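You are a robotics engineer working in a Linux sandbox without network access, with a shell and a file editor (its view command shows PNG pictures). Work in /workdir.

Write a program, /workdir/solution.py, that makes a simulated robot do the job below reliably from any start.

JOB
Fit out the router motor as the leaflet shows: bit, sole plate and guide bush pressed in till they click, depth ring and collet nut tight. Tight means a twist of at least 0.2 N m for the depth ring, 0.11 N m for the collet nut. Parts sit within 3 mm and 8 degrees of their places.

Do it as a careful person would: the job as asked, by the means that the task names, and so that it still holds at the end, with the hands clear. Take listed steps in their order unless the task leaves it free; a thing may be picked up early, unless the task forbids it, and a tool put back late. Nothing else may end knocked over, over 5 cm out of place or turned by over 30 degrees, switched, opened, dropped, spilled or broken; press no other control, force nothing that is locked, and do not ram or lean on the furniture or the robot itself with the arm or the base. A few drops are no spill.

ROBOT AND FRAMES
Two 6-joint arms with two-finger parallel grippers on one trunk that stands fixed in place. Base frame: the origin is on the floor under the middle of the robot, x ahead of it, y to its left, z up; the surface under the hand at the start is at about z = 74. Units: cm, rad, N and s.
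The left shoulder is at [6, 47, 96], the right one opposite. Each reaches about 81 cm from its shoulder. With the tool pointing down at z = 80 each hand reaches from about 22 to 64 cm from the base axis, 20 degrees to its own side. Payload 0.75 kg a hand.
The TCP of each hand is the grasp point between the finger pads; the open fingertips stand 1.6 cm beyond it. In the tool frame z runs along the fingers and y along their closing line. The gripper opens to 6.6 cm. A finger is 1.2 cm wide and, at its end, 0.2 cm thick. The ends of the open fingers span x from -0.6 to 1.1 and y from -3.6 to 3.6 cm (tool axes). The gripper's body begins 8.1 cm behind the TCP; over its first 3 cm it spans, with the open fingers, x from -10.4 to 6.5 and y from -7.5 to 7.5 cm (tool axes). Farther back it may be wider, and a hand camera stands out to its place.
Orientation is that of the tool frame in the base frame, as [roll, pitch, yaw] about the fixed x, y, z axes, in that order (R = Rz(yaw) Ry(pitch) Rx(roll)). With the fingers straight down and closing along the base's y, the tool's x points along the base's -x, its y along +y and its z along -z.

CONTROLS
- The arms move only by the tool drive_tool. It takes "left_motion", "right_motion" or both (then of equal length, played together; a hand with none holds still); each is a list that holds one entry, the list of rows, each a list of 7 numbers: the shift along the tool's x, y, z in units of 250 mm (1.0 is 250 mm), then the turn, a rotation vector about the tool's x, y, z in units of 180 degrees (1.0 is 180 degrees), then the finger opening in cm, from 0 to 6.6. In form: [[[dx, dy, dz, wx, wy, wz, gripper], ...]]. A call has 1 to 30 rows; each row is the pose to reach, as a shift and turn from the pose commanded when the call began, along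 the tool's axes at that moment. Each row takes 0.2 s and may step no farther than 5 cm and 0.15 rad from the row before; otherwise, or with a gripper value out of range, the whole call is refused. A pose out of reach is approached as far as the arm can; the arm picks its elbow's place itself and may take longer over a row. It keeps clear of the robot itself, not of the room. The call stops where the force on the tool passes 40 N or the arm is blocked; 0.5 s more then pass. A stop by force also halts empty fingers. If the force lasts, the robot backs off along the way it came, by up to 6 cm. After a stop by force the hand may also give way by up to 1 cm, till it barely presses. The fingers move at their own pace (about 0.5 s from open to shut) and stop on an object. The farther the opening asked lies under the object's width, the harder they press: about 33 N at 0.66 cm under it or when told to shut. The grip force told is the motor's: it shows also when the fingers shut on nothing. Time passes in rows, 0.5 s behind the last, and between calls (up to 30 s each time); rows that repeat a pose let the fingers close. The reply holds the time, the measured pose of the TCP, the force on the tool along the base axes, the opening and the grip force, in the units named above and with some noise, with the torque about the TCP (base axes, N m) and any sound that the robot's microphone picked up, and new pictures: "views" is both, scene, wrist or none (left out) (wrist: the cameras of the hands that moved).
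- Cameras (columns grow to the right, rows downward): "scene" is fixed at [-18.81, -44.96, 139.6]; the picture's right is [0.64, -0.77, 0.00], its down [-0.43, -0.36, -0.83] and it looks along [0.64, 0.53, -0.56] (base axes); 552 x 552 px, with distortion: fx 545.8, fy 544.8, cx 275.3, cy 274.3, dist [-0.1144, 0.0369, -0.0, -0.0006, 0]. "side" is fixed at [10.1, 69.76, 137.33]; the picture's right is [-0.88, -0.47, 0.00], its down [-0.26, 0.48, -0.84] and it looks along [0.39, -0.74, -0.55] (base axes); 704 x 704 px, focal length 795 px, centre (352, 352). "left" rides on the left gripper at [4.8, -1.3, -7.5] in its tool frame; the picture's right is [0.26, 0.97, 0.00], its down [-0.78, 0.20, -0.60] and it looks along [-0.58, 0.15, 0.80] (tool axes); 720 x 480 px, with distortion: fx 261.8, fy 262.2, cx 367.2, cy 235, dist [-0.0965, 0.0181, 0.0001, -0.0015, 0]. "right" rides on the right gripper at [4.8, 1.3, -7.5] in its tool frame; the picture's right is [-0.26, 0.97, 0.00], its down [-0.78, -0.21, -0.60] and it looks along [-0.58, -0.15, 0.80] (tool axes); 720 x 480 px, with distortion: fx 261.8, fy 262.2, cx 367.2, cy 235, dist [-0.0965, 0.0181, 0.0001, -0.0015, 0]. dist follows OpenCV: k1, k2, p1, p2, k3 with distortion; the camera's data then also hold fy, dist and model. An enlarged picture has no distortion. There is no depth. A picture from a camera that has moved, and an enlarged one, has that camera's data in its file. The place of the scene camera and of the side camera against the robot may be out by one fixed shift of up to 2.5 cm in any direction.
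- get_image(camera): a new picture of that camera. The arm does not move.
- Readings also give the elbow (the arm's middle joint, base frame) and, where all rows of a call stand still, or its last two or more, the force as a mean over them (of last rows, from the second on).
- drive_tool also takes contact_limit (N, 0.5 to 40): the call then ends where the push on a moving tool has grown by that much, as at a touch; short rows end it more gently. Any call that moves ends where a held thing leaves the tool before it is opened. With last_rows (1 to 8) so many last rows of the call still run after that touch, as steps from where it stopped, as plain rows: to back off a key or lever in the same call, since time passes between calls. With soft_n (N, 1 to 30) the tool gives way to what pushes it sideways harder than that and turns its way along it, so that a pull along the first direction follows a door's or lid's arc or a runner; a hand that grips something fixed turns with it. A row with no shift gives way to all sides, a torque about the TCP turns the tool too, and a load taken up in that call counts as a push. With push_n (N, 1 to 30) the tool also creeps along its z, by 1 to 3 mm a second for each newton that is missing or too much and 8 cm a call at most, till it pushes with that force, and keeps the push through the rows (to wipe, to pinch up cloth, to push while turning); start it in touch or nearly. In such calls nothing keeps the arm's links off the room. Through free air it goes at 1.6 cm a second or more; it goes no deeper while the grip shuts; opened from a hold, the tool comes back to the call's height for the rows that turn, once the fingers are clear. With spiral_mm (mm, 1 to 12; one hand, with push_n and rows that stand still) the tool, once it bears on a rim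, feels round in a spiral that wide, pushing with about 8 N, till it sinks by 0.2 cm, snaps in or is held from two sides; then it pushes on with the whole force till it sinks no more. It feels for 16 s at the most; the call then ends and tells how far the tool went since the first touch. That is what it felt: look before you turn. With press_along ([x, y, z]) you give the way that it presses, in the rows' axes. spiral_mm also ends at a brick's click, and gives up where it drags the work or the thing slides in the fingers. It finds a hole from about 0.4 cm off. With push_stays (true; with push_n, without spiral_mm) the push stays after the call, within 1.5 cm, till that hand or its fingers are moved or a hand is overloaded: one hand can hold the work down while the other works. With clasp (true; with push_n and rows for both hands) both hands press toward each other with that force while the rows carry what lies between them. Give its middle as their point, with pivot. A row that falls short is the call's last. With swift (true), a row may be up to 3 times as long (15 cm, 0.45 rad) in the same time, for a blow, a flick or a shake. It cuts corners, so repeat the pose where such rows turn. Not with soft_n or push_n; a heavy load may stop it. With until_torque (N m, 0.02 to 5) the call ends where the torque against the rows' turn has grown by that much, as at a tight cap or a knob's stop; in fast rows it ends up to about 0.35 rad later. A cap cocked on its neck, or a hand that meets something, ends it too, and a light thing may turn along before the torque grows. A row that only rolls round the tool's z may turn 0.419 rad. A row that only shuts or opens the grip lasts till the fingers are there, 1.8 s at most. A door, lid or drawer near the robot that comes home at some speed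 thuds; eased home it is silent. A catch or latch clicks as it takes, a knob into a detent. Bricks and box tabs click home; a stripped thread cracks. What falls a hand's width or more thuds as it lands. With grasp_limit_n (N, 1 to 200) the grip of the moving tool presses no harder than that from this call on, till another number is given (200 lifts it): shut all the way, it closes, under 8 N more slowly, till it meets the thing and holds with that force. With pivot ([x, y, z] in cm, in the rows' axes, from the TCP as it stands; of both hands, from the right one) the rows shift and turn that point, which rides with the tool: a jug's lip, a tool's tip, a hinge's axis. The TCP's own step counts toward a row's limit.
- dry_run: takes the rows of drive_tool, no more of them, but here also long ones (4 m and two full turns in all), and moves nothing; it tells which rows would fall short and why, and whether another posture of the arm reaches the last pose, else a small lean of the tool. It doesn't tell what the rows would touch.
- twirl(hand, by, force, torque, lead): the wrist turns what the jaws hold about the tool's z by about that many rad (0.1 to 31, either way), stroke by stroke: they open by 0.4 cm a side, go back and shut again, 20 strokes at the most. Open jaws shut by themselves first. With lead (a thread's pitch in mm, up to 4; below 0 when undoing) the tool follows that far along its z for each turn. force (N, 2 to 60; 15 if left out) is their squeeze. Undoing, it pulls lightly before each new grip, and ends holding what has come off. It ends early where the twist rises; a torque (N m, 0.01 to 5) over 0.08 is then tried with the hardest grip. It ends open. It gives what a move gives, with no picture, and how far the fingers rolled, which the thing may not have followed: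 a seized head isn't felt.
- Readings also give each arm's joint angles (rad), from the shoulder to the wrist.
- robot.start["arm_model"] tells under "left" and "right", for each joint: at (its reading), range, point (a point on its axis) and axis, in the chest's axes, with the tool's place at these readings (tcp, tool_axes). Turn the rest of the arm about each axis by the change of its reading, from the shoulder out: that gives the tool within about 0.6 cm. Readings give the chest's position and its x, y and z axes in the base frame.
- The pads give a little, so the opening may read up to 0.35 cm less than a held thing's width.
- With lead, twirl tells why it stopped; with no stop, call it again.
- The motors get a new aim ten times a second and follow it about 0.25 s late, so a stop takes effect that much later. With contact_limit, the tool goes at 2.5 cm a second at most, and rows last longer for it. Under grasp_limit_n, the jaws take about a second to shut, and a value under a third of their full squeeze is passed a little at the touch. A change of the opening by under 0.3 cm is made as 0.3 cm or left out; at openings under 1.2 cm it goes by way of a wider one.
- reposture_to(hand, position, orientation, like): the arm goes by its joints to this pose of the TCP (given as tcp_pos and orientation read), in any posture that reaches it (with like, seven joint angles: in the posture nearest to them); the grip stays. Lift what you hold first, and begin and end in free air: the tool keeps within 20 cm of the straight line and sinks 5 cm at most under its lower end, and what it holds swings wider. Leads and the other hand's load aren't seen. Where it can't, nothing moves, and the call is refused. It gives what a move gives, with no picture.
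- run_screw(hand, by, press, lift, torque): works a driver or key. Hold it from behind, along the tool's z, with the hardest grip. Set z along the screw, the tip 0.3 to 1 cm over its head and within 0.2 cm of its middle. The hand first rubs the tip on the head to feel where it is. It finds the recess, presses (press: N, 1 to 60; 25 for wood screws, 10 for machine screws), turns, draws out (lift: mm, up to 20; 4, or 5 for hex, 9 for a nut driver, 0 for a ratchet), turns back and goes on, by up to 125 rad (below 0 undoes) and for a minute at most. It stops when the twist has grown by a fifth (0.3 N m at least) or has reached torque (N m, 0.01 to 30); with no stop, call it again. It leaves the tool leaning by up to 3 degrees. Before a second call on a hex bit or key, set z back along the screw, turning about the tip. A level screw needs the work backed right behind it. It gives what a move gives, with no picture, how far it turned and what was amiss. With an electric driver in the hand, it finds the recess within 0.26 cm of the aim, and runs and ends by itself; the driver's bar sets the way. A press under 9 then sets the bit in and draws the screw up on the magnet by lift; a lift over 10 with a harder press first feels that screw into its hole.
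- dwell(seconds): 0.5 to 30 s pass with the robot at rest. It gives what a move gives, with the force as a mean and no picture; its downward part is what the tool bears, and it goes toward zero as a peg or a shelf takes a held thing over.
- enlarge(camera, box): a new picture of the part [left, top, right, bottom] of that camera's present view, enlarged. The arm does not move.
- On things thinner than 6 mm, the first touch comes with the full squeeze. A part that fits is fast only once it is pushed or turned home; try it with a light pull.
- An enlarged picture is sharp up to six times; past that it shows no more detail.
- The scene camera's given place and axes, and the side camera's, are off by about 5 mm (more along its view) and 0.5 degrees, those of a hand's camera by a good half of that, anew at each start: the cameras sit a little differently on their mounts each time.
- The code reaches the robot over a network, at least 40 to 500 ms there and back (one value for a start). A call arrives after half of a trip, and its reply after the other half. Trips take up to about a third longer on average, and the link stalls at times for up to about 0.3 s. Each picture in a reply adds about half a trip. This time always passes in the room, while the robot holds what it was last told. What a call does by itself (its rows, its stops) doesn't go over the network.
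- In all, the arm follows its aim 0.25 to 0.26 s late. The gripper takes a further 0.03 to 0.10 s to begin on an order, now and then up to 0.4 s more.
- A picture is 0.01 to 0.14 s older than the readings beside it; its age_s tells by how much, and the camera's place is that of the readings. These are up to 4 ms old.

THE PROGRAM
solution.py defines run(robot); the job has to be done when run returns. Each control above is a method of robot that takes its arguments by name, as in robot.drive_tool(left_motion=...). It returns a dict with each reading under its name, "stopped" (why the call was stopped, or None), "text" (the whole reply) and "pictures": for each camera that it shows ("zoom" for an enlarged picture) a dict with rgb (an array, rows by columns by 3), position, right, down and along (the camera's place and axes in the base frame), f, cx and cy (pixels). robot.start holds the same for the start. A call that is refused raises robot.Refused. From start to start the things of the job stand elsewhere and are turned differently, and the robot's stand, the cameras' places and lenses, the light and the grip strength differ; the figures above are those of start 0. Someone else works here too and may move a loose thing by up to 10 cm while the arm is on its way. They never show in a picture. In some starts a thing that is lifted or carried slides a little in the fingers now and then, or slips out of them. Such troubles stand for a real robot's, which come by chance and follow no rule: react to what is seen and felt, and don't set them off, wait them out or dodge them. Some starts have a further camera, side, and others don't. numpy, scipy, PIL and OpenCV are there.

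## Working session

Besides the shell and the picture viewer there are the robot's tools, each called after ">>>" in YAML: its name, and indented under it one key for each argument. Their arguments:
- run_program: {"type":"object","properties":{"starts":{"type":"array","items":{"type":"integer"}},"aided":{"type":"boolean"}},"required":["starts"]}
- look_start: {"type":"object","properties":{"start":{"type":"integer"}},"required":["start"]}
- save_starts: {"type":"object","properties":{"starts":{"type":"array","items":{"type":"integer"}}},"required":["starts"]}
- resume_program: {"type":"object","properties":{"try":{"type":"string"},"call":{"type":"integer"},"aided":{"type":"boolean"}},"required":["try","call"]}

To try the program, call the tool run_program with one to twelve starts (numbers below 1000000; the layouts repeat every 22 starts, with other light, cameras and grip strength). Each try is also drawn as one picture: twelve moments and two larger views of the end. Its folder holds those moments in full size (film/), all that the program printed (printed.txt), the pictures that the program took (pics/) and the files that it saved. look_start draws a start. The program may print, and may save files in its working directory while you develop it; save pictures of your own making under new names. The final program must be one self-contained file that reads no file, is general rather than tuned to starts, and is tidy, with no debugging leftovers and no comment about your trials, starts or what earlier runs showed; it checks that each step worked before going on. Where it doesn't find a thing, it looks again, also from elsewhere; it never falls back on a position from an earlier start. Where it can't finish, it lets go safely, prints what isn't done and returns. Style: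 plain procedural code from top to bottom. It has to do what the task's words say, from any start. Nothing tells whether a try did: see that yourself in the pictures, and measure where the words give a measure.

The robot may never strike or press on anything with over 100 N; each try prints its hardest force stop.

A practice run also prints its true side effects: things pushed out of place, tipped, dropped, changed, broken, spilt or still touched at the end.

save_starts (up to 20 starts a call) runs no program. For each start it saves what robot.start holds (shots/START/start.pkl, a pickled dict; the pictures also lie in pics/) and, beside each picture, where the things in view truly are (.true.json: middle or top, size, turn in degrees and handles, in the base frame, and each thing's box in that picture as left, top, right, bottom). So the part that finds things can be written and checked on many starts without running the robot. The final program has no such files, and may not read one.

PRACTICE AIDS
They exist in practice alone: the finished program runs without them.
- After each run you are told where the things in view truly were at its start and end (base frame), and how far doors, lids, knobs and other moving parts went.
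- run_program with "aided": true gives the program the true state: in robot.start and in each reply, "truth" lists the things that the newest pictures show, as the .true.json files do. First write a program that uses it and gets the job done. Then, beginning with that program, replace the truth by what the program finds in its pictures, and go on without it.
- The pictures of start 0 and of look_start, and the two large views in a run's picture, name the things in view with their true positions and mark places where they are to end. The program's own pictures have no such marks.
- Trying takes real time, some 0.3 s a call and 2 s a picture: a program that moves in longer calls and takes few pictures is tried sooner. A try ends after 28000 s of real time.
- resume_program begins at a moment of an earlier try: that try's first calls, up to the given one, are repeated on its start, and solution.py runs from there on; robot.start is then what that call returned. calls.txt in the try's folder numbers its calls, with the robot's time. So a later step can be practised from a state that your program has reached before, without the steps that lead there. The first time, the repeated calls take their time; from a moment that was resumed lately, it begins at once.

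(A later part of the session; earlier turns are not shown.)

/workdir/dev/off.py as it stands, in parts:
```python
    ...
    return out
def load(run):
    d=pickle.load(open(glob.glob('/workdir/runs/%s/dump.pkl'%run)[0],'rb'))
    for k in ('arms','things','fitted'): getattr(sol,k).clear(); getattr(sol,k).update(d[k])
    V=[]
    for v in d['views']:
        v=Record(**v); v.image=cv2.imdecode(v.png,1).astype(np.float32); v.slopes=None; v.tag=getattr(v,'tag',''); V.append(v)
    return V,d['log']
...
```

```bash
cd /workdir/dev; cat parts/f_survey.py
```

```text
# ---------------------------------------------------------------- finding the parts

def tipped(name, axis, degrees):
    """The pose of a thing that has tipped by an angle and lies on the bench at the origin."""
    pose = turn(axis, degrees * DEG)
    return shift(*-apply(pose, SHAPES[name].middle)[:2], -apply(pose, SHAPES[name].corners)[:, 2].min()) @ pose


CELL = 0.2
MAP_X, MAP_Y = np.arange(18, 92, CELL), np.arange(-52, 56, CELL)
LEVELS = (0.2, 0.6, 1.1, 1.7, 2.4, 3.9, 8.85)
LOOKOUTS = ((30, 20, -10, 0), (30, 20, -10, 28), (48, 26, -90, 25), (48, 28, -90, 0), (48, 42, -80, -8), (40, 40, 0, 15))
ROUND = turn(Z, np.arange(0, 360, 10) * DEG)
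TURNED = ("ring", "collet", "nut", "bit", "bush")    # the parts that look the same all round
LAID_OUT = {"block": np.eye(4), "sole": shift(z=1.4), **dict.fromkeys(("base", "ring", "nut", "bush", "collet"), np.eye(4))}
IN_BLOCK = {"bit": shift(z=0.4), "shield": shift(0, -5.1, 0.5) @ turn(Z, np.pi / 2)}
FALLEN = {name: [tipped(name, *tip) for tip in tips] for name, tips in {
    "block": [], "ring": [], "collet": [(Y, 90), (Y, 180)], "nut": [(Y, 90), (Y, 180)], "bit": [(Y, 88.5)],
    "base": [(Y, 90), (Y, -90), (X, 79.5), (X, -79.5)], "shield": [(Y, 90), (X, 90), (X, 0)],
    "sole": [(X, 0), (X, 90), (X, 180)], "bush": [(Y, 123)]}.items()}
STANDING = (0.6, 0.6, 0.1, 0.005, 0.005, 0.15)    # the doubt about the pose of a thing that rests on the bench
LEANING = (0.6, 0.6, 0.3, 0.1, 0.1, 0.15)         # and of one that may lean on something
SURE, FAINT = 0.72, 0.5                           # the share of its outline by which a thing is known, or known again
bench = Record(clear=None, ends=None, surveys=0)  # clear: for each cell of the map, how far it is from anything but bare bench


def bare_bench(views):
    """For each view of one camera, which pixels show the green bench."""
    hues = [cv2.medianBlur(np.log((view.image[..., 1:2] + 4) / (view.image[..., ::2] + 4))[..., [0, 1, 1]], 5)[..., :2] for view in views]
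    samples = np.vstack([hue[::8, ::8].reshape(-1, 2) for hue in hues])
    green = np.median(samples[samples[:, 0] > 0.6 * np.percentile(samples[:, 0], 90)], axis=0)
    masks = []
    for view, hue in zip(views, hues):
        mask = (norm(hue - green, axis=2) < 0.17).astype(np.float32)
        usual = cv2.blur(view.image[..., 1] * mask, (61, 61)) / (cv2.blur(mask, (61, 61)) + 1e-6)
        masks.append(mask * (view.image[..., 1] > 0.68 * usual))
    return masks


def filled(views, masks, height):
    """For each cell of the map, how surely it is filled at this height: no view looks through it to the bench."""
    cells = np.stack(np.meshgrid(MAP_X, MAP_Y, bench_height() + height, indexing="ij"), -1)[:, :, 0]
    through = seen = 0
    for view, mask in zip(views, masks):
        at = pixels(view, cells).astype(np.float32)
        through = through + cv2.remap(mask, at, None, cv2.INTER_LINEAR)
        seen = seen + cv2.remap(np.ones_like(mask), at, None, cv2.INTER_LINEAR)
    return np.exp(-3 * through / (seen + 0.01))


def cell_at(points):
    rows, columns = np.round((points[..., 0] - MAP_X[0]) / CELL), np.round((points[..., 1] - MAP_Y[0]) / CELL)
    return np.clip(rows, 0, len(MAP_X) - 1).astype(int), np.clip(columns, 0, len(MAP_Y) - 1).astype(int)


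def place_leaflet(occupied):
    """Finds the leaflet's stand behind the motor, and the wall behind that, by their footprints."""
    front = np.array([(-9.65, y, 0) for y in np.linspace(-20, 20, 21)])
    ends = np.array([(x, y, 0) for x in np.linspace(-8, 0, 5) for y in (-21, 21)])
    inward = np.vstack([np.tile((1, 0, 0), (len(front), 1)), -np.sign(ends) * (0, 1, 0)])
    x, y, yaw = grid(np.arange(14, 30, 0.7), np.arange(-18, 18, 0.7), np.arange(-12, 13, 2) * DEG)
    poses = fitted["motor"] @ shift(x, y) @ turn(Z, yaw)
    inside, outside = (occupied[cell_at(apply(poses, np.vstack([front, ends]) + step * inward))].mean(1) for step in (0.6, -0.6))
    things["leaflet"] = poses[np.argmax(inside - outside)]
    things["wall"] = shift(MAP_X[np.flatnonzero(occupied.mean(1) < 0.7).max()], 0, bench_height())


def screens_for(view, name):
    """What may hide the named thing in a view."""
    return [fingers_in(view)] + [(SHAPES[other], pose) for other, pose in {**things, **fitted}.items() if other not in (name, "wall", "trunk")]


def match(views, name, poses, doubt, shape=None, tries=4):
    """Fits a thing from the likeliest of the poses in the views that show it best. Returns the best score and pose."""
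    shape, middle = shape or SHAPES[name], apply(poses[0], SHAPES[name].middle)

    def worth(view):
        inside = (abs(pixels(view, middle) - (360, 240)) < (350, 230)).all()
        return inside and len(edges_in_view(view, shape, poses[0], screens_for(view, name))[0])

    views, best = [view for view in sorted(views, key=worth, reverse=True)[:3] if worth(view)], (0.0, poses[0])
    screens = [screens_for(view, name) for view in views]
    slid = [[slide_level(view, shape, pose, hiding) for view, hiding in zip(views, screens)] for pose in poses]
    for index in np.argsort([-sum(score for _, score in starts) for starts in slid])[:tries if views else 0]:
        fits = [fit([view], shape, start, doubt, 10, hiding) for view, hiding, (start, _) in zip(views, screens, slid[index])]
        pose = max(fits, key=lambda result: result[1])[0]
        resting = settled(shape, pose, poses[index])
        score = np.mean([found for _, found, _ in fits]) - 0.1 * max(abs(apply(pose, shape.middle) - apply(resting, shape.middle))[2] - 0.4, 0)
        if score > best[0]:
            best = score, resting
    return best


def slide_level(view, shape, pose, screens):
    """Like slide, for a thing that keeps its height."""
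    slid, score = slide(view, shape, pose, 0.5 + shape.size / 2.5, screens)
    ray = apply(slid, shape.middle) - spot(view.pose)
    return frame(ray * (pose[2, 3] - slid[2, 3]) / ray[2]) @ slid, score


def settled(shape, pose, guess):
    """Brings a fitted pose to the level of the guess, and to its posture unless it clearly leans."""
    change = pose @ inv(guess)
    if lean_of(change) < 0.1:
        pose = frame(apply(pose, shape.middle)) @ turn(Z, yaw_of(change)) @ frame(-apply(guess, shape.middle)) @ guess
    return shift(z=apply(guess, shape.corners)[:, 2].min() - apply(pose, shape.corners)[:, 2].min()) @ pose


def unexplained(fills, level):
    """A level of the map without the things that are known and without what lies off the bench."""
    known = np.zeros(fills[level].shape, np.uint8)
    for name, pose in {**things, **fitted}.items():
        corners = apply(pose, SHAPES[name].corners)
        if corners[:, 2].min() < bench_height() + level + 0.5 < corners[:, 2].max() + 0.6:
            outline = cv2.convexHull(np.stack(cell_at(corners)[::-1], 1).astype(np.int32))
            cv2.fillConvexPoly(known, outline, 1)
            cv2.polylines(known, [outline], True, 1, 15 if name in ("leaflet", "wall") else 5)
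    return fills[level] * (1 - known) * bench.ends


def headed(name, postures):
    """The postures turned to every heading that makes a difference."""
    return np.vstack([ROUND[:1 if name in TURNED and abs(posture[2, 2]) > 0.99 else 36] @ posture for posture in postures])


def likely_places(fills, name, postures, count):
    """Where the map, level by level, looks most like the thing with free space round it. Returns the poses to try at each place."""
    shape, left = SHAPES[name], {level: unexplained(fills, level) for level in LEVELS}
    span = np.arange(-int(shape.size / CELL) - 7, int(shape.size / CELL) + 8) * CELL
    poses, likeness, places = headed(name, postures), -9, []
    for pose in poses[::2] if len(poses) > 36 else poses[:18]:
        responses = []
        for level in LEVELS:
            cells = np.stack(np.meshgrid(span, span, level, indexing="ij"), -1).reshape(-1, 3)
            away = distances(shape, apply(inv(pose), cells)).reshape(len(span), -1)
            inside, around = away < 0.05, (away > 0.3) & (away < 1.2)
            if inside.any():
                responses.append(cv2.filter2D(left[level], -1, inside / inside.sum() - around / around.sum()))
        likeness = np.maximum(likeness, np.mean(responses, 0))
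    for _ in range(count):
        row, column = np.unravel_index(likeness.argmax(), likeness.shape)
        cv2.circle(likeness, (int(column), int(row)), int(shape.size / CELL) + 4, -9, -1)
        places.append(shift(MAP_X[row], MAP_Y[column], bench_height()) @ poses)
    return places


def map_bench(views):
    """Maps the bench from views of both cameras. Returns how surely each cell is filled, level by level."""
    views = sorted(views, key=lambda view: view.hand)
    masks = sum((bare_bench([view for view in views if view.hand == hand]) for hand in HANDS), [])
    fills = {level: filled(views, masks, level) for level in LEVELS}
    bare = (np.minimum(fills[0.2], fills[1.1]) < 0.6).astype(np.uint8)
    bench.clear = cv2.distanceTransform(bare, cv2.DIST_L2, 3) * CELL
    patch = max(cv2.findContours(bare, cv2.RETR_EXTERNAL, cv2.CHAIN_APPROX_SIMPLE)[0], key=cv2.contourArea)
    bench.ends = cv2.erode(cv2.fillConvexPoly(0 * bare, cv2.convexHull(patch), 1), np.ones((9, 9)))
    place_leaflet(fills[0.2] > 0.7)
    return fills


def viewpoints(hand, point):
    """Joint angles from which the hand's camera sees a point from near by: up to two, from different sides."""
    yaw, tilt, away = grid(bearing(hand, point) + np.arange(-120, 121, 20) * DEG, np.array([0, 15, 30]) * DEG, (16, 19, 23, 28))
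    tools = leaning(yaw, tilt)
    sight = (tools @ arms[hand].mount)[:, :3, Z] + (0, 0, -0.4)
    sight *= (away / norm(sight, axis=1))[:, None]
    tools[:, :3, 3] = point - sight - spot(tools @ arms[hand].mount)
    options, chosen = joints_for(hand, tools), []
    hidden_by = room_for(point - np.linspace(2.5 / away, 1, 15).T[..., None] * sight[:, None], 0.0) < 1
    costs = np.where(reachable(options) & (room(hand, options, OPEN, alone=True) > 3), strain(options) + away / 6 + 5 * hidden_by, np.inf)
    while len(chosen) < 2 and np.isfinite(costs.min()):
        chosen.append(options[costs.argmin()])
        costs[abs(yaw - yaw[costs.argmin()]) < 70 * DEG] = np.inf
    return chosen


def inspect(robot, name, poses):
    """Goes for a close look at a thing that may lie in one of the poses. Returns the score and its pose."""
    middle, views = apply(poses[0], SHAPES[name].middle), []
    for hand in sorted(HANDS, key=lambda hand: norm(middle - shoulder(hand))):
        for q in viewpoints(hand, middle):
            if len(views) < 2 and reach_for(robot, hand, q, OPEN):
                views.append(look_at(robot, hand, middle, SHAPES[name].size + 1.5))
    DEV.log.append(dict(kind='inspect', name=name, poses=poses, views=[v.index for v in views], things=dict(things)))  #DEV
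    return recognise(views, name, poses)


def recognise(views, name, poses):
    """The score and pose of a thing in close views, as it rests or, if that fits clearly better, as it leans."""
    shape = SHAPES[name]
    score, pose = match(views, name, poses, STANDING, tries=10)
    if name == "collet":
        ends = np.array([pose, pose @ about(shape.middle, turn(X, np.pi))])
        return match(views, name, np.vstack(ends[:, None] @ ROUND[:6]), STANDING, SLIT_COLLET, 12)
    leaning_score, leaning_pose = match(views, name, poses, LEANING, tries=10)
    return (leaning_score, leaning_pose) if leaning_score > score + 0.06 else (score, pose)


def survey(robot, wanted, lost=None):
    """Looks the bench over from above and notes where the wanted things are. The lost one may have fallen."""
    views, aside = [], (0, 1, -1)[bench.surveys % 3]
    bench.surveys += 1
    for hand in HANDS[::-1]:
        park(robot, OTHER[hand])
        open_to(robot, hand, OPEN)
        for x, y, yaw, tilt in LOOKOUTS:
            q = joints_for(hand, shift(x + 2 * aside, (y + 4 * aside) * SIDE[hand], 106) @ leaning((yaw + 15 * aside) * DEG * SIDE[hand], tilt * DEG))
            if reachable(q) and travel(robot, hand, q):
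                views += [take_view(robot, hand, window) for window in ((0, 0, 360, 240), (360, 0, 720, 240))]
    for name in wanted:
        things.pop(name, None)
    fills = map_bench(views)
    for name in [name for name in LAID_OUT if name in wanted and name != lost]:
        for poses in likely_places(fills, name, [LAID_OUT[name]], 5):
            score, pose = match(views, name, poses, STANDING)
            if score > SURE:
                things[name] = pose
                break
    for name in sorted(wanted, key=lambda name: (name in IN_BLOCK, name == lost)):
        if name in IN_BLOCK and name != lost and "block" in things:
            things[name] = things["block"] @ IN_BLOCK[name]
        elif name not in things:
            search(robot, name, views, fills)
    if "sole" in things and abs(things["sole"][2, 3] - bench_height() - LAID_OUT["sole"][2, 3]) < 0.1:
        things["rest"] = things["sole"] @ inv(LAID_OUT["sole"])


def search(robot, name, views, fills):
    """Looks closely at the likeliest places of a thing, in whatever way it may lie there, till it is found."""
    places = likely_places(fills, name, ([LAID_OUT[name]] if name in LAID_OUT else []) + FALLEN[name], 9)
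    if name in IN_BLOCK and "block" in things:
        places.insert(0, [things["block"] @ IN_BLOCK[name]])
        places += [things["block"] @ shift(0, y, 1.8) @ headed(name, FALLEN[name][:1]) for y in (0, -3, 3, -6, 6)]
    ranks, best = [0.01 * order - match(views, name, poses, STANDING)[0] for order, poses in enumerate(places)], FAINT + 0.05
    places = [places[order] for order in np.argsort(ranks)[:4]]
    if name in PARTS and PARTS[name].on in fitted:
        places.append([seat_of(name)])
    for poses in places:
        score, pose = inspect(robot, name, poses)
        say('inspect', name, np.round(ranks, 2), '%.2f' % score, pv(pose))  #DEV
        if score > best:
            best, things[name] = score, pose
        if score > SURE - 0.08:
            break
```

```bash
cd /workdir/dev; cat parts/g_plan.py
```

```text
# ---------------------------------------------------------------- choosing grips
# The motor is beyond the reach of an upright hand, so each part is taken with the lean that its seat needs.

def touches(height, tilts, headings=(0,), pasts=(0,), creep=0.0):
    """Tool poses in a part's frame, with the fingertips' lower corner at the height and so far past the middle."""
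    heading, past, tilt = grid(headings, pasts, tilts)
    return turn(Z, heading * DEG) @ shift(past + creep * (tilt - 30), 0, height) @ leaning(0, tilt * DEG) @ shift(-0.75, 0, -1.6)


def grips(height, tilts, headings=(0,), pasts=(0,)):
    """Like touches, but with the middle of the pads on the part at every tilt."""
    return touches(height, tilts, headings, pasts, 0.018)


def pinches(heights, past, heading=0, tilts=range(0, 360, 15)):
    """Tool poses from all round a part's axis, with the fingertips' farther corner so far past it."""
    height, tilt = grid(heights, np.array(tilts) * DEG)
    across = np.sign(np.sin(tilt).round(6)) * (past - 0.6 * abs(np.cos(tilt)))
    return turn(Z, heading * DEG) @ shift(across, 0, height) @ leaning(0, tilt) @ shift(-0.1, 0, -1.6)


TILTS = (10, 20, 30, 35, 40, 45, 50, 55, 60)
# on: what a part sits on; seat: where; alike: the least turn in degrees that leaves it looking the same.
# Heights above the seat: hover, to pass over the rest; entry, where it may first catch; loose, where it is let go.
PARTS = {
    "ring": Record(on="motor", seat=(0, 0, 8.57), alike=10, width=5.9, hover=9.3, entry=5.47, loose=0.65, grips=grips(0.35, TILTS)),
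    "collet": Record(on="motor", seat=(0, 0, 14.86), alike=10, width=1.2, hover=3.2, entry=1.79, loose=0.55, grips=grips(1.65, TILTS)),
    "nut": Record(on="motor", seat=(0, 0, 15.63), alike=10, width=2.65, hover=3.2, entry=1.6, loose=0.45, grips=grips(0.7, TILTS)),
    "bit": Record(on="motor", seat=(0, 0, 14.8), alike=10, width=1.0, hover=4.4, entry=2.85, loose=0.6, grips=grips(4.7, TILTS + (65, 70))),
    "base": Record(on="motor", seat=(0, 0, 9.92), alike=360, width=5.85, hover=12.5, entry=4.12, loose=0.15,
                   grips=np.vstack([touches(3.7, range(45, 71, 5), (0, 180), (-4.1,), 0.125), grips(3.3, range(35, 71, 5), (90, -90))])),
    "shield": Record(on="base", seat=(-2.475, 0, 4.13), alike=180, width=0.3, hover=6.4, entry=4.94, loose=2.3,
                     grips=grips(3.8, TILTS + (65, 70), (90,), (0, -1.3))),
    "sole": Record(on="base", seat=(0, 0, 9.05), alike=180, width=5.82, hover=3.2, entry=0.55, loose=0.2,
                   grips=touches(0.25, TILTS, (90,), (0, -1.5))),
    "bush": Record(on="sole", seat=(0, 0, 0.4), alike=10, width=1.7, hover=3.2, entry=1.82, loose=0.1, grips=grips(0.75, TILTS)),
}
RESCUE = {    # further grips, for a part that has fallen over or is hemmed in
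    "ring": PARTS["ring"].grips, "collet": pinches((1.3, 2.1), 0.42), "nut": pinches((1.1,), 0.85), "bit": pinches((5,), 0.35),
    "base": PARTS["base"].grips @ turn(Z, np.pi), "shield": np.vstack([pinches((4.1,), 0.12), pinches((3.7,), 0, 90)]),
    "sole": pinches((0.12, 0.65), 0.6, 90), "bush": pinches((1.0,), 0.5, 0, range(-75, 76, 15))}
SCREWED = {    # the thread's pitch, the twist (N m) that shows it has come home, and the grips for turning
    "ring": Record(pitch=0.3, twist=0.5, grips=grips(0.3, range(30, 61, 5), pasts=(0.35,))),
    "nut": Record(pitch=0.125, twist=0.3, grips=grips(0.5, range(30, 61, 5), pasts=(0.35,)))}
PRESSED = {    # the height of the face that is pressed, and the opening of the fingers for it
    "bit": Record(face=6.4, opening=0.0), "sole": Record(face=0.77, opening=3.6), "bush": Record(face=0.39, opening=2.05)}
AT_BENCH = ((0, 0), (0, 2.5), (0, 6), (3, 0))    # how far up and how far back the tool goes from a grip on the bench


def seat_of(name):
    return fitted[PARTS[name].on] @ frame(PARTS[name].seat)


def upright(pose):
    return lean_of(pose) < 0.5


def all_grips(name):
    return np.vstack([PARTS[name].grips, RESCUE[name]])


def grips_for(name, pose):
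    return PARTS[name].grips if upright(pose) else all_grips(name)


def width_of(name, holds):
    """How wide the part is between the fingers. Only the shield is taken across either of two sides."""
    return np.where((name == "shield") & (abs(holds[..., Y, Y]) > 0.7), 4.6, PARTS[name].width)


def gape(width):
    return np.minimum(OPEN, width + 1.6)


def effort(hand, tools, ways, openings, name, worth=True):
    """What it costs to work on the named part from each tool pose: strain, nearness and past misses. Infinite if it can't be done."""
    costs, good = np.full(tools.shape[:-2], np.inf), worth & (tools[..., 2, Z] < -0.2)
    q = joints_for(hand, np.stack([shift(z=up) @ tools[good] @ shift(z=-back) for up, back in ways], 1))
    good[good] = within = reachable(q).all(1)
    if good.any():
        openings = np.repeat(np.broadcast_to(openings, good.shape)[good], len(ways))
        gaps = room(hand, q[within].reshape(-1, 6), openings, (name,), alone=True).reshape(-1, len(ways)).min(1)
        costs[good] = strain(q[within]).mean(1) + np.where(gaps > 0.1, 2 * np.maximum(1.2 - gaps, 0) ** 2, np.inf)
    for tool in (tool for missed_by, tool in misses if missed_by == hand):
        costs += 4 * np.exp(-norm((tools - tool)[..., :3, 2:] * (4, 0.3), axis=(-2, -1)) ** 2)
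    return costs


def best_turns(hand, name, poses, holds, ways, openings):
    """For each pose of a part and each way to hold it: the least effort, and the pose turned about its axis to suit that."""
    turns = ROUND[::PARTS[name].alike // 10]
    tools = poses[..., None, None, :, :] @ turns[:, None] @ holds
    slopes = abs(tools[..., 2, Y])
    costs = effort(hand, tools, ways, openings, name, slopes < slopes.min(-2, keepdims=True) + 0.08)
    return costs.min(-2), poses[..., None, :, :] @ turns[costs.argmin(-2)]


def picking(hand, name, poses, holds):
    return best_turns(hand, name, poses, holds, AT_BENCH, gape(width_of(name, holds)))


def fitting(hand, name, holds):
    part = PARTS[name]
    costs, seats = best_turns(hand, name, seat_of(name), holds, ((part.loose, 0), (part.hover, 0), (part.loose, 3)), width_of(name, holds) + 0.3)
    off_centre = norm((holds @ shift(0.75, 0, 1.6))[:, :2, 3], axis=1)
    steep = np.maximum(-holds[:, 2, 2] - np.cos(35 * DEG), 0)
    return costs + 0.5 * np.maximum(off_centre - 0.6, 0) + 4 * steep, seats


def free_places(name, posture):
    """Places on the bench with room for the part and the hand, the handiest first."""
    places = shift(*grid(np.arange(30, 60, 2.0), np.arange(-36, 40, 2.0)), bench_height())
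    gaps = np.minimum(bench.clear[cell_at(spot(places))], room_for(spot(places)[:, None] + (0, 0, 0.5), 0.0, (name,)))
    gaps -= norm(apply(posture, SHAPES[name].corners)[:, :2], axis=1).max()
    costs = np.where(gaps > 1, np.hypot(places[:, 0, 3] - 42, abs(places[:, 1, 3]) - 18) - 3 * np.minimum(gaps, 4), np.inf)
    chosen = []
    while len(chosen) < 10 and np.isfinite(costs.min()):
        chosen.append(places[costs.argmin()])
        costs[norm(spot(places) - spot(chosen[-1]), axis=1) < 7] = np.inf
    return chosen


def best_place(name, holds):
    """Where to set a part down so that it can be taken anew: upright if that can be done, else on its side.

    Holds gives, for each hand, the ways to hold it and their costs. Returns cost, hand, index of the hold and pose.
    """
    best, least = (np.inf, None, None, None), min(costs.min() for _, costs in holds.values())
    for posture in [np.eye(4)] * (name != "bit") + [posture for posture in FALLEN[name] if abs(posture[2, 2]) < 0.5]:
        grips = grips_for(name, posture)
        fits = {hand: fitting(hand, name, grips)[0] for hand in HANDS}
        for count, place in enumerate(free_places(name, posture) if np.isfinite(least) and best[0] > least + 12 else ()):
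            poses, later = place @ headed(name, [posture]), fits
            if not upright(posture) and name not in IN_BLOCK:
                later = {hand: np.minimum(fits[hand], 4 + picking(hand, name, place @ headed(name, [np.eye(4)]), grips)[0].min(0)) for hand in HANDS}
            onward = np.min([picking(hand, name, poses, grips)[0] + later[hand] for hand in HANDS], (0, 2))
            for hand, (ways, costs) in holds.items():
                efforts, turned = picking(hand, name, poses, ways)
                totals = costs + efforts + np.minimum(onward, 50)[:, None]
                index = np.unravel_index(totals.argmin(), totals.shape)
                if totals[index] < best[0]:
                    best = totals[index], hand, index[1], turned[index]
            if best[0] < least + min(costs.min() for costs in later.values()) + 0.7 + 0.3 * count:
                break
    return best


def plan(name, grips):
    """Chooses hand and grip for a part. Where no grip serves both bench and motor, also a place to set it down in between."""
    picks = {hand: picking(hand, name, things[name], grips) for hand in HANDS}
    totals = {hand: picks[hand][0] + fitting(hand, name, grips)[0] for hand in HANDS}
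    hand = min(HANDS, key=lambda hand: totals[hand].min())
    cost, hold, place = totals[hand].min(), totals[hand].argmin(), None
    bother = 8 if name in IN_BLOCK else 2
    if cost > bother + 2:
        detour = best_place(name, {hand: (grips, picks[hand][0] + bother) for hand in HANDS})
        if detour[0] < cost:
            cost, hand, hold, place = detour
    return Record(cost=cost, hand=hand, grip=grips[hold], pose=picks[hand][1][hold], place=place) if np.isfinite(cost) else None
```

```bash
cd /workdir/dev; cat parts/h_handle.py; cat hooks.py build.py brief.py t16.py
```

```text
# ---------------------------------------------------------------- picking up and setting down

def holding(hand):
    arm = arms[hand]
    if arm.load and arm.opening < 0.3 * PARTS[arm.load[0]].width:
        say('LOST', arm.load[0], pv(tool_at(hand)))  #DEV
        arm.load = None
    return arm.load is not None


def look_again(robot, hand, name, pose, reach):
    """Finds a part that stands before the hand. Returns the share of its outline that shows, and its pose."""
    shape = SHAPES[name]
    view = look_at(robot, hand, apply(pose, shape.middle), shape.size + reach)
    screens = screens_for(view, name)
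    lean = 0.05 if name in IN_BLOCK and upright(pose) else 0.003
    pose, found, _ = fit([view], shape, slide(view, shape, pose, reach, screens)[0], (0.3, 0.3, 0.3, lean, lean, 0.1), 16, screens)
    return found, pose


def fit_load(hand, views, screens):
    """Finds how the held part lies in the fingers now. Returns whether it shows."""
    arm, (name, held) = arms[hand], arms[hand].load
    shape, tool, pads = SHAPES[name], tool_at(hand), shift(z=1)
    swung = tool @ pads @ turn(Y, np.array([-0.14, 0, 0.14])) @ inv(pads) @ held
    starts = [tool @ held] + [slide(view, shape, pose, 0.8, screens)[0] for view in views for pose in swung]
    fits = [fit(views, shape, start, (0.15, 0.15, 0.15, 0.05, 0.05, 0.05), 24, screens) for start in starts]
    pose, found, _ = max(fits, key=lambda result: result[1] + 0.03 * (result is fits[0]))
    say('load %.2f (%.2f) open %.2f' % (found, fits[0][1], arm.opening), 'slip', pv(inv(tool @ held) @ pose), 'at', pv(inv(seat_of(name)) @ pose) if len(views) > 1 else '', [(round(v.found, 2), v.moved.round(2)) for v in views if len(views) > 1])  #DEV
    DEV.log.append(dict(kind='measure', views=[v.index for v in views], poses=[v.pose for v in views], name=name, pose=pose, fingers=[(a.opening, tool_at(h)) for h, a in arms.items()], fitted=dict(fitted)))  #DEV
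    if found > FAINT:
        arm.load = name, inv(tool) @ pose
    return found > FAINT


def look_at_load(robot, hand):
    name, held = arms[hand].load
    view = look_at(robot, hand, apply(tool_at(hand) @ held, SHAPES[name].middle), SHAPES[name].size + 0.8)
    return fit_load(hand, [view], [fingers_in(view)])


def let_go(robot, hand):
    """Opens the fingers just enough and draws them back."""
    arms[hand].load = None
    set_grip(robot, hand, min(OPEN, arms[hand].opening + 1))
    withdraw(robot, hand)


def pick(robot, name, hand, grip, pose):
    """Takes a part from where it stands and lifts it clear. A part that isn't where it was seen is forgotten."""
    arm, width = arms[hand], width_of(name, grip)
    if not reach_for(robot, hand, joints_for(hand, pose @ grip @ shift(z=-6)), gape(width)):
        return False
    for back, reach in ((3, 1.5), (1.2, 0.4)):
        found, seen = look_again(robot, hand, name, pose, reach)
        say('look %.2f' % found, pv(inv(pose) @ seen))  #DEV
        if found < FAINT:
            break
        pose = seen
        go_straight(robot, hand, pose @ grip @ shift(z=-back), pace=0.5)
    else:
        approach(robot, hand, pose @ grip, (pose @ grip)[:3, Z], 0.2)
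        set_grip(robot, hand, 0)
        say('gripped %.2f' % arm.opening, DEV.last[hand + '_grasp_force'], pv(inv(pose @ grip) @ tool_at(hand)))  #DEV
        if 0.3 * width < arm.opening < width + 0.2:
            arm.load = name, inv(tool_at(hand)) @ pose
            go_straight(robot, hand, shift(z=4 if pose[2, 3] < bench_height() + 9 else PARTS[name].hover) @ tool_at(hand), pace=0.4)
        else:
            set_grip(robot, hand, gape(width))
            withdraw(robot, hand)
    del things[name]
    if holding(hand):
        look_at_load(robot, hand)
    else:
        go_straight(robot, hand, shift(z=10) @ tool_at(hand))
    return holding(hand)


def put_down(robot, hand):
    """Sets what the hand holds on the bench, where it can be taken anew."""
    if not holding(hand):
        return
    arm, (name, held) = arms[hand], arms[hand].load
    place = best_place(name, {hand: (inv(held)[None], np.zeros(1))})[3]
    say('put down at', place is not None and pv(place))  #DEV
    if place is None or not reach_for(robot, hand, joints_for(hand, shift(z=2.5) @ place @ inv(held))) or not holding(hand):
        return
    look_at_load(robot, hand)
    held = arm.load[1]
    go_straight(robot, hand, shift(z=1.2) @ place @ inv(held), pace=0.4)
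    approach(robot, hand, shift(z=-0.4) @ place @ inv(held))
    say('down', pv(inv(place) @ tool_at(hand) @ held), arm.force)  #DEV
    things[name] = shift(*(spot(tool_at(hand) @ held) - spot(place))[:2]) @ place
    let_go(robot, hand)


# ---------------------------------------------------------------- lining up

def stack():
    """The motor with all that is fitted on it, as one shape."""
    edges, solids = [], []
    for name, pose in fitted.items():
        at = inv(fitted["motor"]) @ pose
        edges += [(kind, apply(at, start), *([apply(at, sizes[0])] if kind == "line" else sizes)) for kind, start, *sizes in SHAPES[name].edges]
        solids += [Record(corners=apply(at, solid.corners), planes=solid.planes @ inv(at), bore=solid.bore, radius=solid.radius,
                          centre=apply(at, (*solid.centre, 0))[:2]) for solid in SHAPES[name].solids]
    return shape(edges, solids)


def both_fingers():
    return [(finger_shape(arm.opening), tool_at(hand)) for hand, arm in arms.items()]


def watch_from(hand, point, work):
    """Joint angles from which a hand sees a point square to the other's view, as that one takes the joint angles in work."""
    other = OTHER[hand]
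    yaw, tilt, away = grid(np.arange(-150, 151, 10) * DEG, np.array([40, 50, 60]) * DEG, (17, 20, 24, 29))
    tools = leaning(yaw, tilt)
    sights = leaning(yaw, tilt + 12 * DEG)[:, :3, Z]
    eyes = point - away[:, None] * sights
    tools[:, :3, 3] = eyes - spot(tools @ arms[hand].mount)
    options = joints_for(hand, tools)
    good = np.flatnonzero(reachable(options))
    options, eyes, away, yaw = options[good], eyes[good], away[good], yaw[good]
    points, radii = arm_spheres(hand, options, OPEN)
    gaps = np.min([room(hand, options, OPEN, alone=True)] + [room_between(points, radii, other, q) - 1.5 for q in work], 0)
    centres, sizes = arm_spheres(other, work[0], arms[other].opening)
    rays = eyes[:, None] + np.linspace(0, 0.85, 12)[:, None] * (point - eyes)[:, None]
    clear = (norm(rays[:, :, None] - centres[sizes > 0], axis=-1) - sizes[sizes > 0]).min((1, 2))
    across = point - spot(tool_at(other, work[0]) @ arms[other].mount)
    costs = strain(options) + away / 10 + 4 * np.cos(yaw - np.arctan2(across[1], across[0])) ** 2 + np.maximum(4 - gaps, 0) ** 2 / 4
    costs = np.where(gaps > 1.5, costs + 20 * (clear < 1.5), np.inf)
    return options[costs.argmin()] if np.isfinite(costs.min()) else None


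def view_of_stack(robot, hand, point, radius, screens):
    """A view of the work whose pose is set right by the fitted parts that it shows."""
    view, whole = look_at(robot, hand, point, radius), stack()
    start = slide(view, whole, fitted["motor"], 0.35, screens)[0]
    seen, view.found, _ = fit([view], whole, start, (0.15, 0.15, 0.15, 0.006, 0.006, 0.006), 12, screens)
    view.pose = fitted["motor"] @ inv(seen) @ view.pose
    view.moved = apply(seen @ inv(fitted["motor"]), point) - point
    return view


def measure(robot, hand):
    """Finds the held part against the fitted ones, with both cameras. Returns whether it is still there."""
    if not holding(hand):
        return False
    name, held = arms[hand].load
    shape, pose = SHAPES[name], tool_at(hand) @ held
    point = (apply(pose, shape.middle) + spot(pose)) / 2 - (0, 0, 0.5)
    views = [view_of_stack(robot, viewer, point, max(shape.size + 0.3, 2.6), both_fingers() + [(shape, pose)]) for viewer in HANDS]
    return fit_load(hand, views, both_fingers() + [(stack(), fitted["motor"])])


def locate(robot, hand, name):
    """Looks how high a part on the motor sits. Returns whether it shows, its height, and where the hand sees the motor shifted to."""
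    shape, pose = SHAPES[name], fitted.pop(name)
    view = view_of_stack(robot, hand, apply(pose, shape.middle), max(shape.size + 0.8, 3), both_fingers() + [(shape, pose)])
    screens, height = both_fingers() + [(stack(), fitted["motor"])], pose[2, 3] - seat_of(name)[2, 3]
    fits = [fit([view], shape, shift(z=up - height) @ pose, (0.03, 0.03, 0.3, 0.02, 0.02, 0.001), 12, screens)
            for up in np.arange(0, max(height, 0) + 0.4, 0.15)]
    seen, found, _ = max(fits, key=lambda result: result[1])
    say('locate', name, hand, '%.2f' % found, pv(inv(seat_of(name)) @ seen), round(view.found, 2), view.moved.round(2))  #DEV
    DEV.log.append(dict(kind='measure', views=[view.index], poses=[view.pose], name=name, pose=seen, fingers=[(a.opening, tool_at(h)) for h, a in arms.items()], fitted=dict(fitted)))  #DEV
    rise = (seen[2, 3] - pose[2, 3]) * (found > FAINT)
    fitted[name] = shift(z=rise) @ pose
    return found > FAINT, height + rise, frame(view.moved)


def insert(robot, hand):
    """Carries the held part over its seat, lines it up and lowers it till it may be let go. Returns whether it got there."""
    arm, name = arms[hand], arms[hand].load[0]
    part, (costs, seats) = PARTS[name], fitting(hand, name, inv(arm.load[1])[None])

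    def tool_for(height):
        return seats[0] @ shift(z=height) @ inv(arm.load[1])

    def height():
        return (inv(seats[0]) @ tool_at(hand) @ arm.load[1])[2, 3]

    work = joints_for(hand, np.array([tool_for(up) for up in (part.entry, part.hover, part.loose)]))
    post = watch_from(OTHER[hand], spot(seats[0]) + (0, 0, part.entry), work) if np.isfinite(costs[0]) else None
    say('insert', name, hand, costs, 'heading %.0f' % np.degrees(yaw_of(tool_for(0)) + np.pi), post is not None)  #DEV
    if post is None or not (reach_for(robot, hand, work[1]) and open_to(robot, OTHER[hand], OPEN)
                            and travel(robot, OTHER[hand], post) and measure(robot, hand)):
        return False
    start = part.entry + 1.1
    for _ in range(8):
        go_straight(robot, hand, tool_for(start), pace=0.4)
        if not measure(robot, hand):
            break
        short = approach(robot, hand, tool_for(max(part.loose, start - 1.7)))
        say('short %.2f' % short, (100 * np.array(DEV.extra['trace'])[-10:, :2]).round().T.tolist(), arm.force)  #DEV
        if short < 0.2 and holding(hand) and height() > part.loose + 0.15:
            approach(robot, hand, tool_for(part.loose), step=0.22)
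            say('height %.2f' % (height() if arm.load else 99), arm.force)  #DEV
        if not measure(robot, hand):
            break
        if height() < part.loose + 0.2:
            return True
        start = height() + 0.9
    if holding(hand):
        go_straight(robot, hand, tool_for(part.hover), pace=0.4, free=False)
    return False


# ---------------------------------------------------------------- making fast

def twist_on(hand):
    """The torque with which the hand turns clockwise about the motor's axis."""
    arm = arms[hand]
    return arm.torque[Z] + np.cross(spot(tool_at(hand)) - spot(fitted["motor"]), arm.force)[Z] / 100


def longest_stroke(name):
    """The hand, grip, and first and last heading for the longest easy turn round a part on the motor."""
    headings, best = np.arange(150, -151, -5) * DEG, (-np.inf, None, None, 0, 0)
    for hand, grip in product(HANDS, SCREWED[name].grips):
        costs = effort(hand, seat_of(name) @ turn(Z, headings) @ grip, ((0, 0), (2, 0)), gape(PARTS[name].width), name)
        for first in range(len(headings) - 6):
            for last in range(first + 6, min(first + 25, len(headings))):
                worth = (last - first) / 8 - costs[first:last + 1].max()
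                if worth > best[0]:
                    best = worth, hand, grip, headings[first], headings[last]
    return best[1:]


def screw_down(robot, name):
    """Turns a part down its thread, stroke by stroke, till it holds the twist twice running or the fingers skid on it."""
    thread, (hand, grip, first, last) = SCREWED[name], longest_stroke(name)
    height, moved, firm, spare = fitted[name][2, 3] - seat_of(name)[2, 3], np.eye(4), 0, 0

    def tools(heading, up=0.0):
        return moved @ seat_of(name) @ shift(z=height + up) @ turn(Z, heading) @ grip

    say('stroke', hand, np.degrees([np.pi - lean_of(grip), first, last]))  #DEV
    if hand is None or not (park(robot, OTHER[hand]) and reach_for(robot, hand, joints_for(hand, tools(first, 1.4)), gape(PARTS[name].width))):
        return False
    for _ in range(30):
        shows, height, moved = locate(robot, hand, name)
        approach(robot, hand, tools(first), step=0.25)
        gripped = set_grip(robot, hand, 0) > PARTS[name].width - 0.4
        heading, stuck = first, False
        line = 'open %.2f:' % arms[hand].opening  #DEV
        while gripped and heading > last + 0.01 and not stuck:
            near = height / thread.pitch - (first - heading) / (2 * np.pi) < 0.4
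            way = np.linspace(heading, max(last, heading - (0.15 if near else 0.45)), 5)[1:]
            heading, path = way[-1], joints_for(hand, tools(way, (way - first) * thread.pitch / (2 * np.pi)))
            turned = follow(robot, hand, path, free=False, rest=False)
            gripped = turned and arms[hand].opening > PARTS[name].width - 0.4 and norm(arms[hand].force) < 28
            stuck = twist_on(hand) > thread.twist
            line += ' %.2f' % twist_on(hand)  #DEV
        say(line, 'open %.2f' % arms[hand].opening)  #DEV
        rest(robot, hand)
        set_grip(robot, hand, gape(PARTS[name].width))
        take_command(robot, hand)
        down = shows and height < 0.06 + 0.2 * thread.pitch
        firm = stuck * (1 + firm * (first - heading < 0.8))
        spare += down * (first - heading)
        if down and (firm >= 2 or spare > 7):
            break
        way = np.r_[heading, np.linspace(heading, first, 16)]
        follow(robot, hand, joints_for(hand, tools(way, np.r_[1.0, np.full(16, 1.4)])))
    withdraw(robot, hand)
    return down and (firm >= 2 or spare > 7)


def press_home(robot, name, heard):
    """Presses a part down with the fingertips till it clicks; heard is the count of clicks before it was put on."""
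    press = PRESSED[name]
    holds = touches(press.face, TILTS, range(0, 360, 15))
    costs = np.array([effort(hand, fitted[name] @ holds, ((0, 0), (2.5, 0)), press.opening, name) for hand in HANDS]) + 2 * holds[:, 2, 2]
    hand, hold = HANDS[costs.min(1).argmin()], holds[costs.min(0).argmin()]
    above = joints_for(hand, shift(z=2.5) @ fitted[name] @ hold)
    say('press', name, hand, costs.min(), np.degrees(np.pi - lean_of(hold)), 'clicks', len(clicks) - heard)  #DEV
    if not (np.isfinite(costs.min()) and reach_for(robot, hand, above, press.opening)):
        return False
    for force in (30, 34, 37, 37, None):
        shows, height, moved = locate(robot, hand, name)
        if force is None or height < 0.28 and len(clicks) > heard:
            break
        approach(robot, hand, moved @ shift(z=-0.15) @ fitted[name] @ hold, step=0.2)
        bear_down(robot, hand, force)
        go_straight(robot, hand, shift(z=2.5) @ fitted[name] @ hold, pace=0.5, free=False)
        take_command(robot, hand)
    return shows and height < (0.28 if len(clicks) > heard else 0.08)


# ---------------------------------------------------------------- the job

def still_loose():
    return [name for name in ("block", *PARTS) if name not in fitted]


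def fetch(robot, name):
    """Finds a part and picks it up. If that grip won't serve at the motor, sets it down again at a handier place."""
    if name not in things:
        survey(robot, still_loose(), name)
        say('survey', {key: pv(pose)[[0, 1, 5]].tolist() for key, pose in things.items()})  #DEV
    job = name in things and (plan(name, grips_for(name, things[name])) or plan(name, all_grips(name)))
    say('PLAN', name, job and ("%.1f" % job.cost, job.hand, 'tilt %.0f' % np.degrees(np.pi - lean_of(job.grip)), 'via bench' * (job.place is not None)))  #DEV
    if not job:
        things.pop(name, None)
    elif not pick(robot, name, job.hand, job.grip, job.pose):
        misses.append((job.hand, job.pose @ job.grip))
    elif job.place is not None:
        put_down(robot, job.hand)


def put_on(robot, name):
    """Brings a part from the bench to its place on the motor. Returns whether it sits there."""
    if not any(map(holding, HANDS)):
        fetch(robot, name)
    hand = next(filter(holding, HANDS), None)
    if hand is None:
        return False
    if not insert(robot, hand):
        put_down(robot, hand)
        return False
    height = (tool_at(hand) @ arms[hand].load[1])[2, 3] - seat_of(name)[2, 3]
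    fitted[name] = seat_of(name) @ shift(z=height)
    let_go(robot, hand)
    for viewer in (OTHER[hand], hand):
        shows, height, _ = locate(robot, viewer, name)
        if shows and height < (PARTS[name].loose + 0.3 if name in SCREWED or name in PRESSED else 0.28):
            return True
    things[name] = fitted.pop(name)
    return False


def fit_part(robot, name):
    """Puts a part on and makes it fast. Returns whether that worked."""
    heard = len(clicks)
    if not any(put_on(robot, name) for _ in range(10)):
        return False
    checkpoint(name + '_on')  #DEV
    if name in SCREWED and not screw_down(robot, name) or name in PRESSED and not press_home(robot, name, heard):
        return False
    fitted[name] = seat_of(name)
    checkpoint(name)  #DEV
    return True


def run(robot):
    wake(robot)
    left = list(PARTS)
    if calibrate(robot):
        say('calibrated', pv(fitted['motor']))  #DEV
        survey(robot, still_loose())
        say('survey', {key: pv(pose)[[0, 1, 5]].tolist() for key, pose in things.items()})  #DEV
        while left and fit_part(robot, left[0]):
            left.pop(0)
    for hand in HANDS:
        put_down(robot, hand)
        park(robot, hand)
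    print("Not done: " + ", ".join(left) if left else "The router is fitted out.")
import pickle,time,base64,zlib,copy,re,traceback
np.set_printoptions(suppress=True,precision=3,linewidth=220)
DEV=Record(calls=0,views=[],log=[],truth={},t0=time.time(),now=0,save=True,extra={})
class Spy:
    def __init__(s,robot): s.robot=robot; s.start=robot.start; s.Refused=robot.Refused
    def __getattr__(s,k):
        f=getattr(s.robot,k)
        def g(**kw):
            DEV.calls+=1; r=f(**kw); DEV.now=r.get('time',DEV.now); DEV.last=r
            for t in (r.get('truth') or []): DEV.truth[t['name']]=t
            extra=[l for l in r.get('text','').split('\n') if not re.match(r'(time|left_|right_|chest|stops so far|left joints|right joints)',l)]
            if k!='enlarge' and k!='get_image' and (extra or r.get('stopped')): say('!!',k,extra)
            return r
        return g
LOG=open('log.txt','w')
def say(*a): print('[%d t=%.0f]'%(DEV.calls,DEV.now),*a,file=LOG,flush=True)
def pv(T): v=vector_of(T); return np.r_[v[:3].round(2),np.degrees(v[3:]).round(1)]
_take_view=take_view
def take_view(robot,hand,window):
    v=_take_view(robot,hand,window); v.call=DEV.calls; v.index=len(DEV.views); DEV.views.append(v)
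    if len(DEV.views)>12: old=DEV.views[-13]; DEV.views[-13]=pack(old)
    return v
def pack(v):
    if isinstance(v,dict): return v
    d={k:x for k,x in vars(v).items() if k not in('image','slopes','cache')}
    d['png']=cv2.imencode('.jpg',np.clip(v.image+.5,0,255).astype(np.uint8),[cv2.IMWRITE_JPEG_QUALITY,97,cv2.IMWRITE_JPEG_SAMPLING_FACTOR,cv2.IMWRITE_JPEG_SAMPLING_FACTOR_444])[1]; return d
def checkpoint(tag):
    pickle.dump(dict(arms=arms,things=things,fitted=fitted,clicks=clicks,calls=DEV.calls,clear=None if bench.clear is None else np.minimum(bench.clear*10,255).astype(np.uint8),ends=bench.ends,surveys=bench.surveys,extra=DEV.extra),open('state_%s.pkl'%tag,'wb')); say('checkpoint',tag)
def restore(robot):
    s=pickle.loads(zlib.decompress(base64.b64decode(STATE))); arms.update(s['arms']); things.update(s['things']); fitted.update(s['fitted']); DEV.calls=s['calls']; bench.clear=None if s['clear'] is None else s['clear']/10; DEV.extra=s['extra']; bench.ends=s.get('ends'); bench.surveys=s.get('surveys',1); clicks.extend(s.get('clicks',[]))
    for a in arms.values():
        if not hasattr(a,'sag'): a.sag,a.drag=SAG,DRAG
    things['trunk']=np.eye(4)
    if 'left_tcp_pos' in robot.start: note(robot.start)
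def dump():
    pickle.dump(dict(views=[pack(v) for v in DEV.views],log=DEV.log,arms=arms,things=things,fitted=fitted),open('dump.pkl','wb'))
_run=globals().get('run')
def run(robot):
    robot=Spy(robot)
    try:
        if STATE: restore(robot)
        experiment(robot)
    except Exception: traceback.print_exc(file=__import__('sys').stdout)
    finally: dump(); say('end, real %.0f s'%(time.time()-DEV.t0))
_send=send
def send(robot,hand,commands,**o):
    a=arms[hand]; q0=a.q-a.offset; t0=DEV.now
    r=_send(robot,hand,commands,**o)
    DEV.log.append(dict(kind='send',hand=hand,q0=q0,cmd=joints_for(hand,np.array(commands)),q=a.q-a.offset,force=a.force,torque=a.torque,t0=t0,t=DEV.now,call=DEV.calls,tag=DEV.extra.get('tag'),opening=a.opening))
    return r
def resync(robot,calls):
    DEV.calls=calls; note(robot.dwell(seconds=0.5))
    for h in HANDS: take_command(robot,h)
def twist_about(hand):
    a=arms[hand]; return a.torque[2]+np.cross(spot(tool_at(hand))-spot(fitted['motor']),a.force)[2]/100
def true(robot,name,cam='scene'):
    robot.get_image(camera=cam); t=DEV.truth.get(name); return (t['centre'],t['yaw']) if t else None
def finish(robot,names):
    for name in names:
        ok=fit_part(robot,name); say('FIT',name,ok)
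        if not ok: break
    for h in HANDS: park(robot,h)
#!/usr/bin/env python
# build.py [experiment.py] [state.pkl]: joins the parts (plus dev hooks and an experiment) into solution.py
import sys,glob,base64,zlib
src=''.join(open(f).read() for f in sorted(glob.glob('/workdir/dev/parts/*.py')))
open('/workdir/dev/sol.py','w').write(src)
if len(sys.argv)>1 and sys.argv[1]!='final':
    st=base64.b64encode(zlib.compress(open(sys.argv[2],'rb').read())).decode() if len(sys.argv)>2 else ''
    src+='\n\nSTATE=%r\n'%st+open('/workdir/dev/hooks.py').read()+'\n'+open(sys.argv[1]).read()
if sys.argv[1:]==['final']: src=''.join(l for l in src.splitlines(True) if not l.rstrip().endswith('#DEV'))
if len(sys.argv)>1: open('/workdir/solution.py','w').write(src)
#!/usr/bin/env python
# brief.py RUN [starts]: the notable lines of each try's log
import sys,glob,re
for d in sorted(glob.glob('/workdir/runs/%s_start*'%sys.argv[1]),key=lambda d:int(d.split('start')[-1])):
    s=d.split('start')[-1]
    if sys.argv[2:] and s not in sys.argv[2:]: continue
    L=open(d+'/log.txt').read().splitlines(); print('==',s,int(s)%22,open(d+'/printed.txt').read().strip()[-300:],L[-1])
    out=[]; surveys=0
    for l in L:
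        n=l.split(' ')[0][1:]; b=l.split('] ',1)[-1]
        if b.startswith('PLAN'): m=re.sub(r"[(),']|tilt ",'',b[5:]); out.append('\n  @%s %s'%(n,m.strip()))
        elif b.startswith('survey'):
            surveys+=1; miss=[k for k in ('block','sole','ring','base','nut','bush','collet') if "'%s'"%k not in b]
            out.append('\n  @%s SURVEY%s'%(n,' missing %s'%miss if surveys==1 and miss else ''))
        elif b.startswith('!!') and 'snap' not in b: out.append('{@%s %s}'%(n,b[3:130]))
        elif b.startswith(('LOST','NO WAY','put down','DROP','ADRIFT')): out.append('{@%s %s}'%(n,re.sub(' +',' ',b)[:42]))
        elif b.startswith('inspect'): v=b.split('] ',1)[1].replace('[',' ').replace(']','').split(); out.append('{i %s %s}'%(v[0],','.join('%.0f'%float(x) for x in v[1:4])))
        elif b.startswith('gripped') and (float(b.split()[1])<.1): out.append('{@%s %s}'%(n,re.sub(' +',' ',b)))
        elif b.startswith('look') and float(b.split()[1])<.6: out.append('{@%s %s}'%(n,b[:9]))
        elif b.startswith('short') and float(b.split()[1])>.2: out.append('{@%s %s}'%(n,b[:10]))
        elif b.startswith('load'):
            v=[float(x) for x in re.search(r'slip \[(.*?)\]',b).group(1).split()]
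            if float(b.split()[1])<.56 or max(map(abs,v[:3]))>.33 or max(map(abs,v[3:]))>2.5: out.append('{@%s load %s slip %s}'%(n,b.split()[1],v))
        elif b.startswith('locate') and float(b.split()[3])<.54: out.append('{@%s %s}'%(n,' '.join(b.split()[:4])))
        elif b.startswith('pressed'): out.append('p%.0f'%float(re.search(r'\[(.*?)\]',b).group(1).split()[2]))
        elif b.startswith('open '): out.append('%.1f'%max([float(x) for x in b.split(':')[1].split('open')[0].split()] or [-1]))
    txt=' '.join(out)
    txt=re.sub(r'(0\.[01] ){3,}','~ ',txt); lines=txt.split('\n'); txt='\n'.join(lines if len(lines)<17 else lines[:14]+['...']+lines[-2:])
    print(re.sub(r'\n  @\d+ (\w+) [\d.]+ (\w)\w+ (\d+) (?=\n|$|p\d\d (?:\n|$))',r' \1:\2\3 ',txt))
from t10 import *
BITS={46:(47.9,-16.6,74.5),48:None,53:(50,-18.6,74.5),56:(58.9,-10.4,75.7),51:(68.3,-10.1,74.5),59:(43.7,-8,74.5)}
if __name__=='__main__':
  ims=[]
  for s,c in BITS.items():
    V,log=load('040_start%d'%s); views=survey_views(V,-1)
    if c is None:
        best=views[len(views)//2+2],views[len(views)//2+3]
        ims+=[cv2.resize(bgr(v),(300,300)) for v in best]; continue
    c=np.array(c,float); vs=sorted([v for v in views if (abs(pixels(v,c)-(360,240))<(330,210)).all()],key=lambda v:norm(spot(v.pose)-c))
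    for v in (vs[0],vs[-1]):
        x,y=pixels(v,c); im=cv2.getRectSubPix(bgr(v),(200,200),(float(x),float(y))); im=cv2.resize(im[::-1,::-1].copy(),(300,300)); cv2.putText(im,str(s),(3,14),0,0.5,(255,255,255)); ims.append(im)
  save(ims,4,flip=False)
```

```bash
cd /workdir/dev; python - <<'E'
s=open('off.py').read()
s=s.replace('''def load(run):''','''class Lazy:
    def __init__(s,**k): s.__dict__.update(k)
    def __getattr__(s,k):
        if k=='image':
            s.image=cv2.imdecode(s.png,1).astype(np.float32); return s.image
        raise AttributeError(k)
def load(run):''').replace("v=Record(**v); v.image=cv2.imdecode(v.png,1).astype(np.float32); v.slopes=None","v=Lazy(**v); v.slopes=None")
open('off.py','w').write(s)
E
cat t10.py; ls -la /workdir/runs/040_start46 | head -30; du -sh /workdir/runs; df -h /workdir | tail -1; free -m
```

```text
from off import *
T={'collet':'collet','base':'router base','shield':'chip shield','ring':'depth ring','nut':'collet nut','bit':'template bit','sole':'sole plate','bush':'guide bush'}
def survey_views(V,k):
    idx=[i for i,v in enumerate(V) if v.focal<520 and abs(abs(v.centre[0]-360)-360)<45 and abs(v.centre[1]-475)<40]
    groups=np.split(idx,np.flatnonzero(np.diff(idx)>1)+1); groups=[g for g in groups if len(g)>8]
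    return sorted([V[i] for i in groups[k]],key=lambda v:v.hand)
def maps(views,levels):
    masks=sum((bare_bench([v for v in views if v.hand==h]) for h in HANDS),[])
    return {l:filled(views,masks,l) for l in levels}
if __name__=='__main__':
    ims=[]
    for run,k in (('036_start13',0),('036_start20',0),('037_start14',1),('037_start17',1)):
        V,log=load(run); F=maps(survey_views(V,k),(0.3,1.1,2.5))
        im=(np.dstack([F[2.5],F[1.1],F[0.3]])*255).astype(np.uint8)[::-1,::-1]
        ims.append(cv2.resize(im,None,fx=1.3,fy=1.3))
    save(ims,2,flip=False)
total 46440
drwxr-xr-x  4 agent agent     4096 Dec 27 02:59 .
drwxr-xr-x 90 agent agent     4096 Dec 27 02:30 ..
-rw-r--r--  1 agent agent    30203 Jan  1  1970 calls.txt
-rw-r--r--  1 agent agent 43767317 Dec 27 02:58 dump.pkl
drwxr-xr-x  2 agent agent     4096 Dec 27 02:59 film
-rw-r--r--  1 agent agent  1138924 Jan  1  1970 film.png
-rw-r--r--  1 agent agent    20993 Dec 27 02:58 log.txt
drwxr-xr-x  2 agent agent    36864 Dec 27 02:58 pics
-rw-r--r--  1 agent agent       40 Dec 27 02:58 printed.txt
-rw-r--r--  1 agent agent    86546 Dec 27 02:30 solution.py
-rw-r--r--  1 agent agent   404764 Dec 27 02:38 state_collet.pkl
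-rw-r--r--  1 agent agent   404764 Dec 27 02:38 state_collet_on.pkl
-rw-r--r--  1 agent agent   404980 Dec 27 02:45 state_nut.pkl
-rw-r--r--  1 agent agent   404580 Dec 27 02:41 state_nut_on.pkl
-rw-r--r--  1 agent agent   404764 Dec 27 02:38 state_ring.pkl
-rw-r--r--  1 agent agent   405498 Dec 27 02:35 state_ring_on.pkl
6.5G	/workdir/runs
/dev/vda        252G  8.1G   74G  10% /
               total        used        free      shared  buff/cache   available
Mem:            3984         277        3784          13          91        3706
Swap:              0           0           0
```

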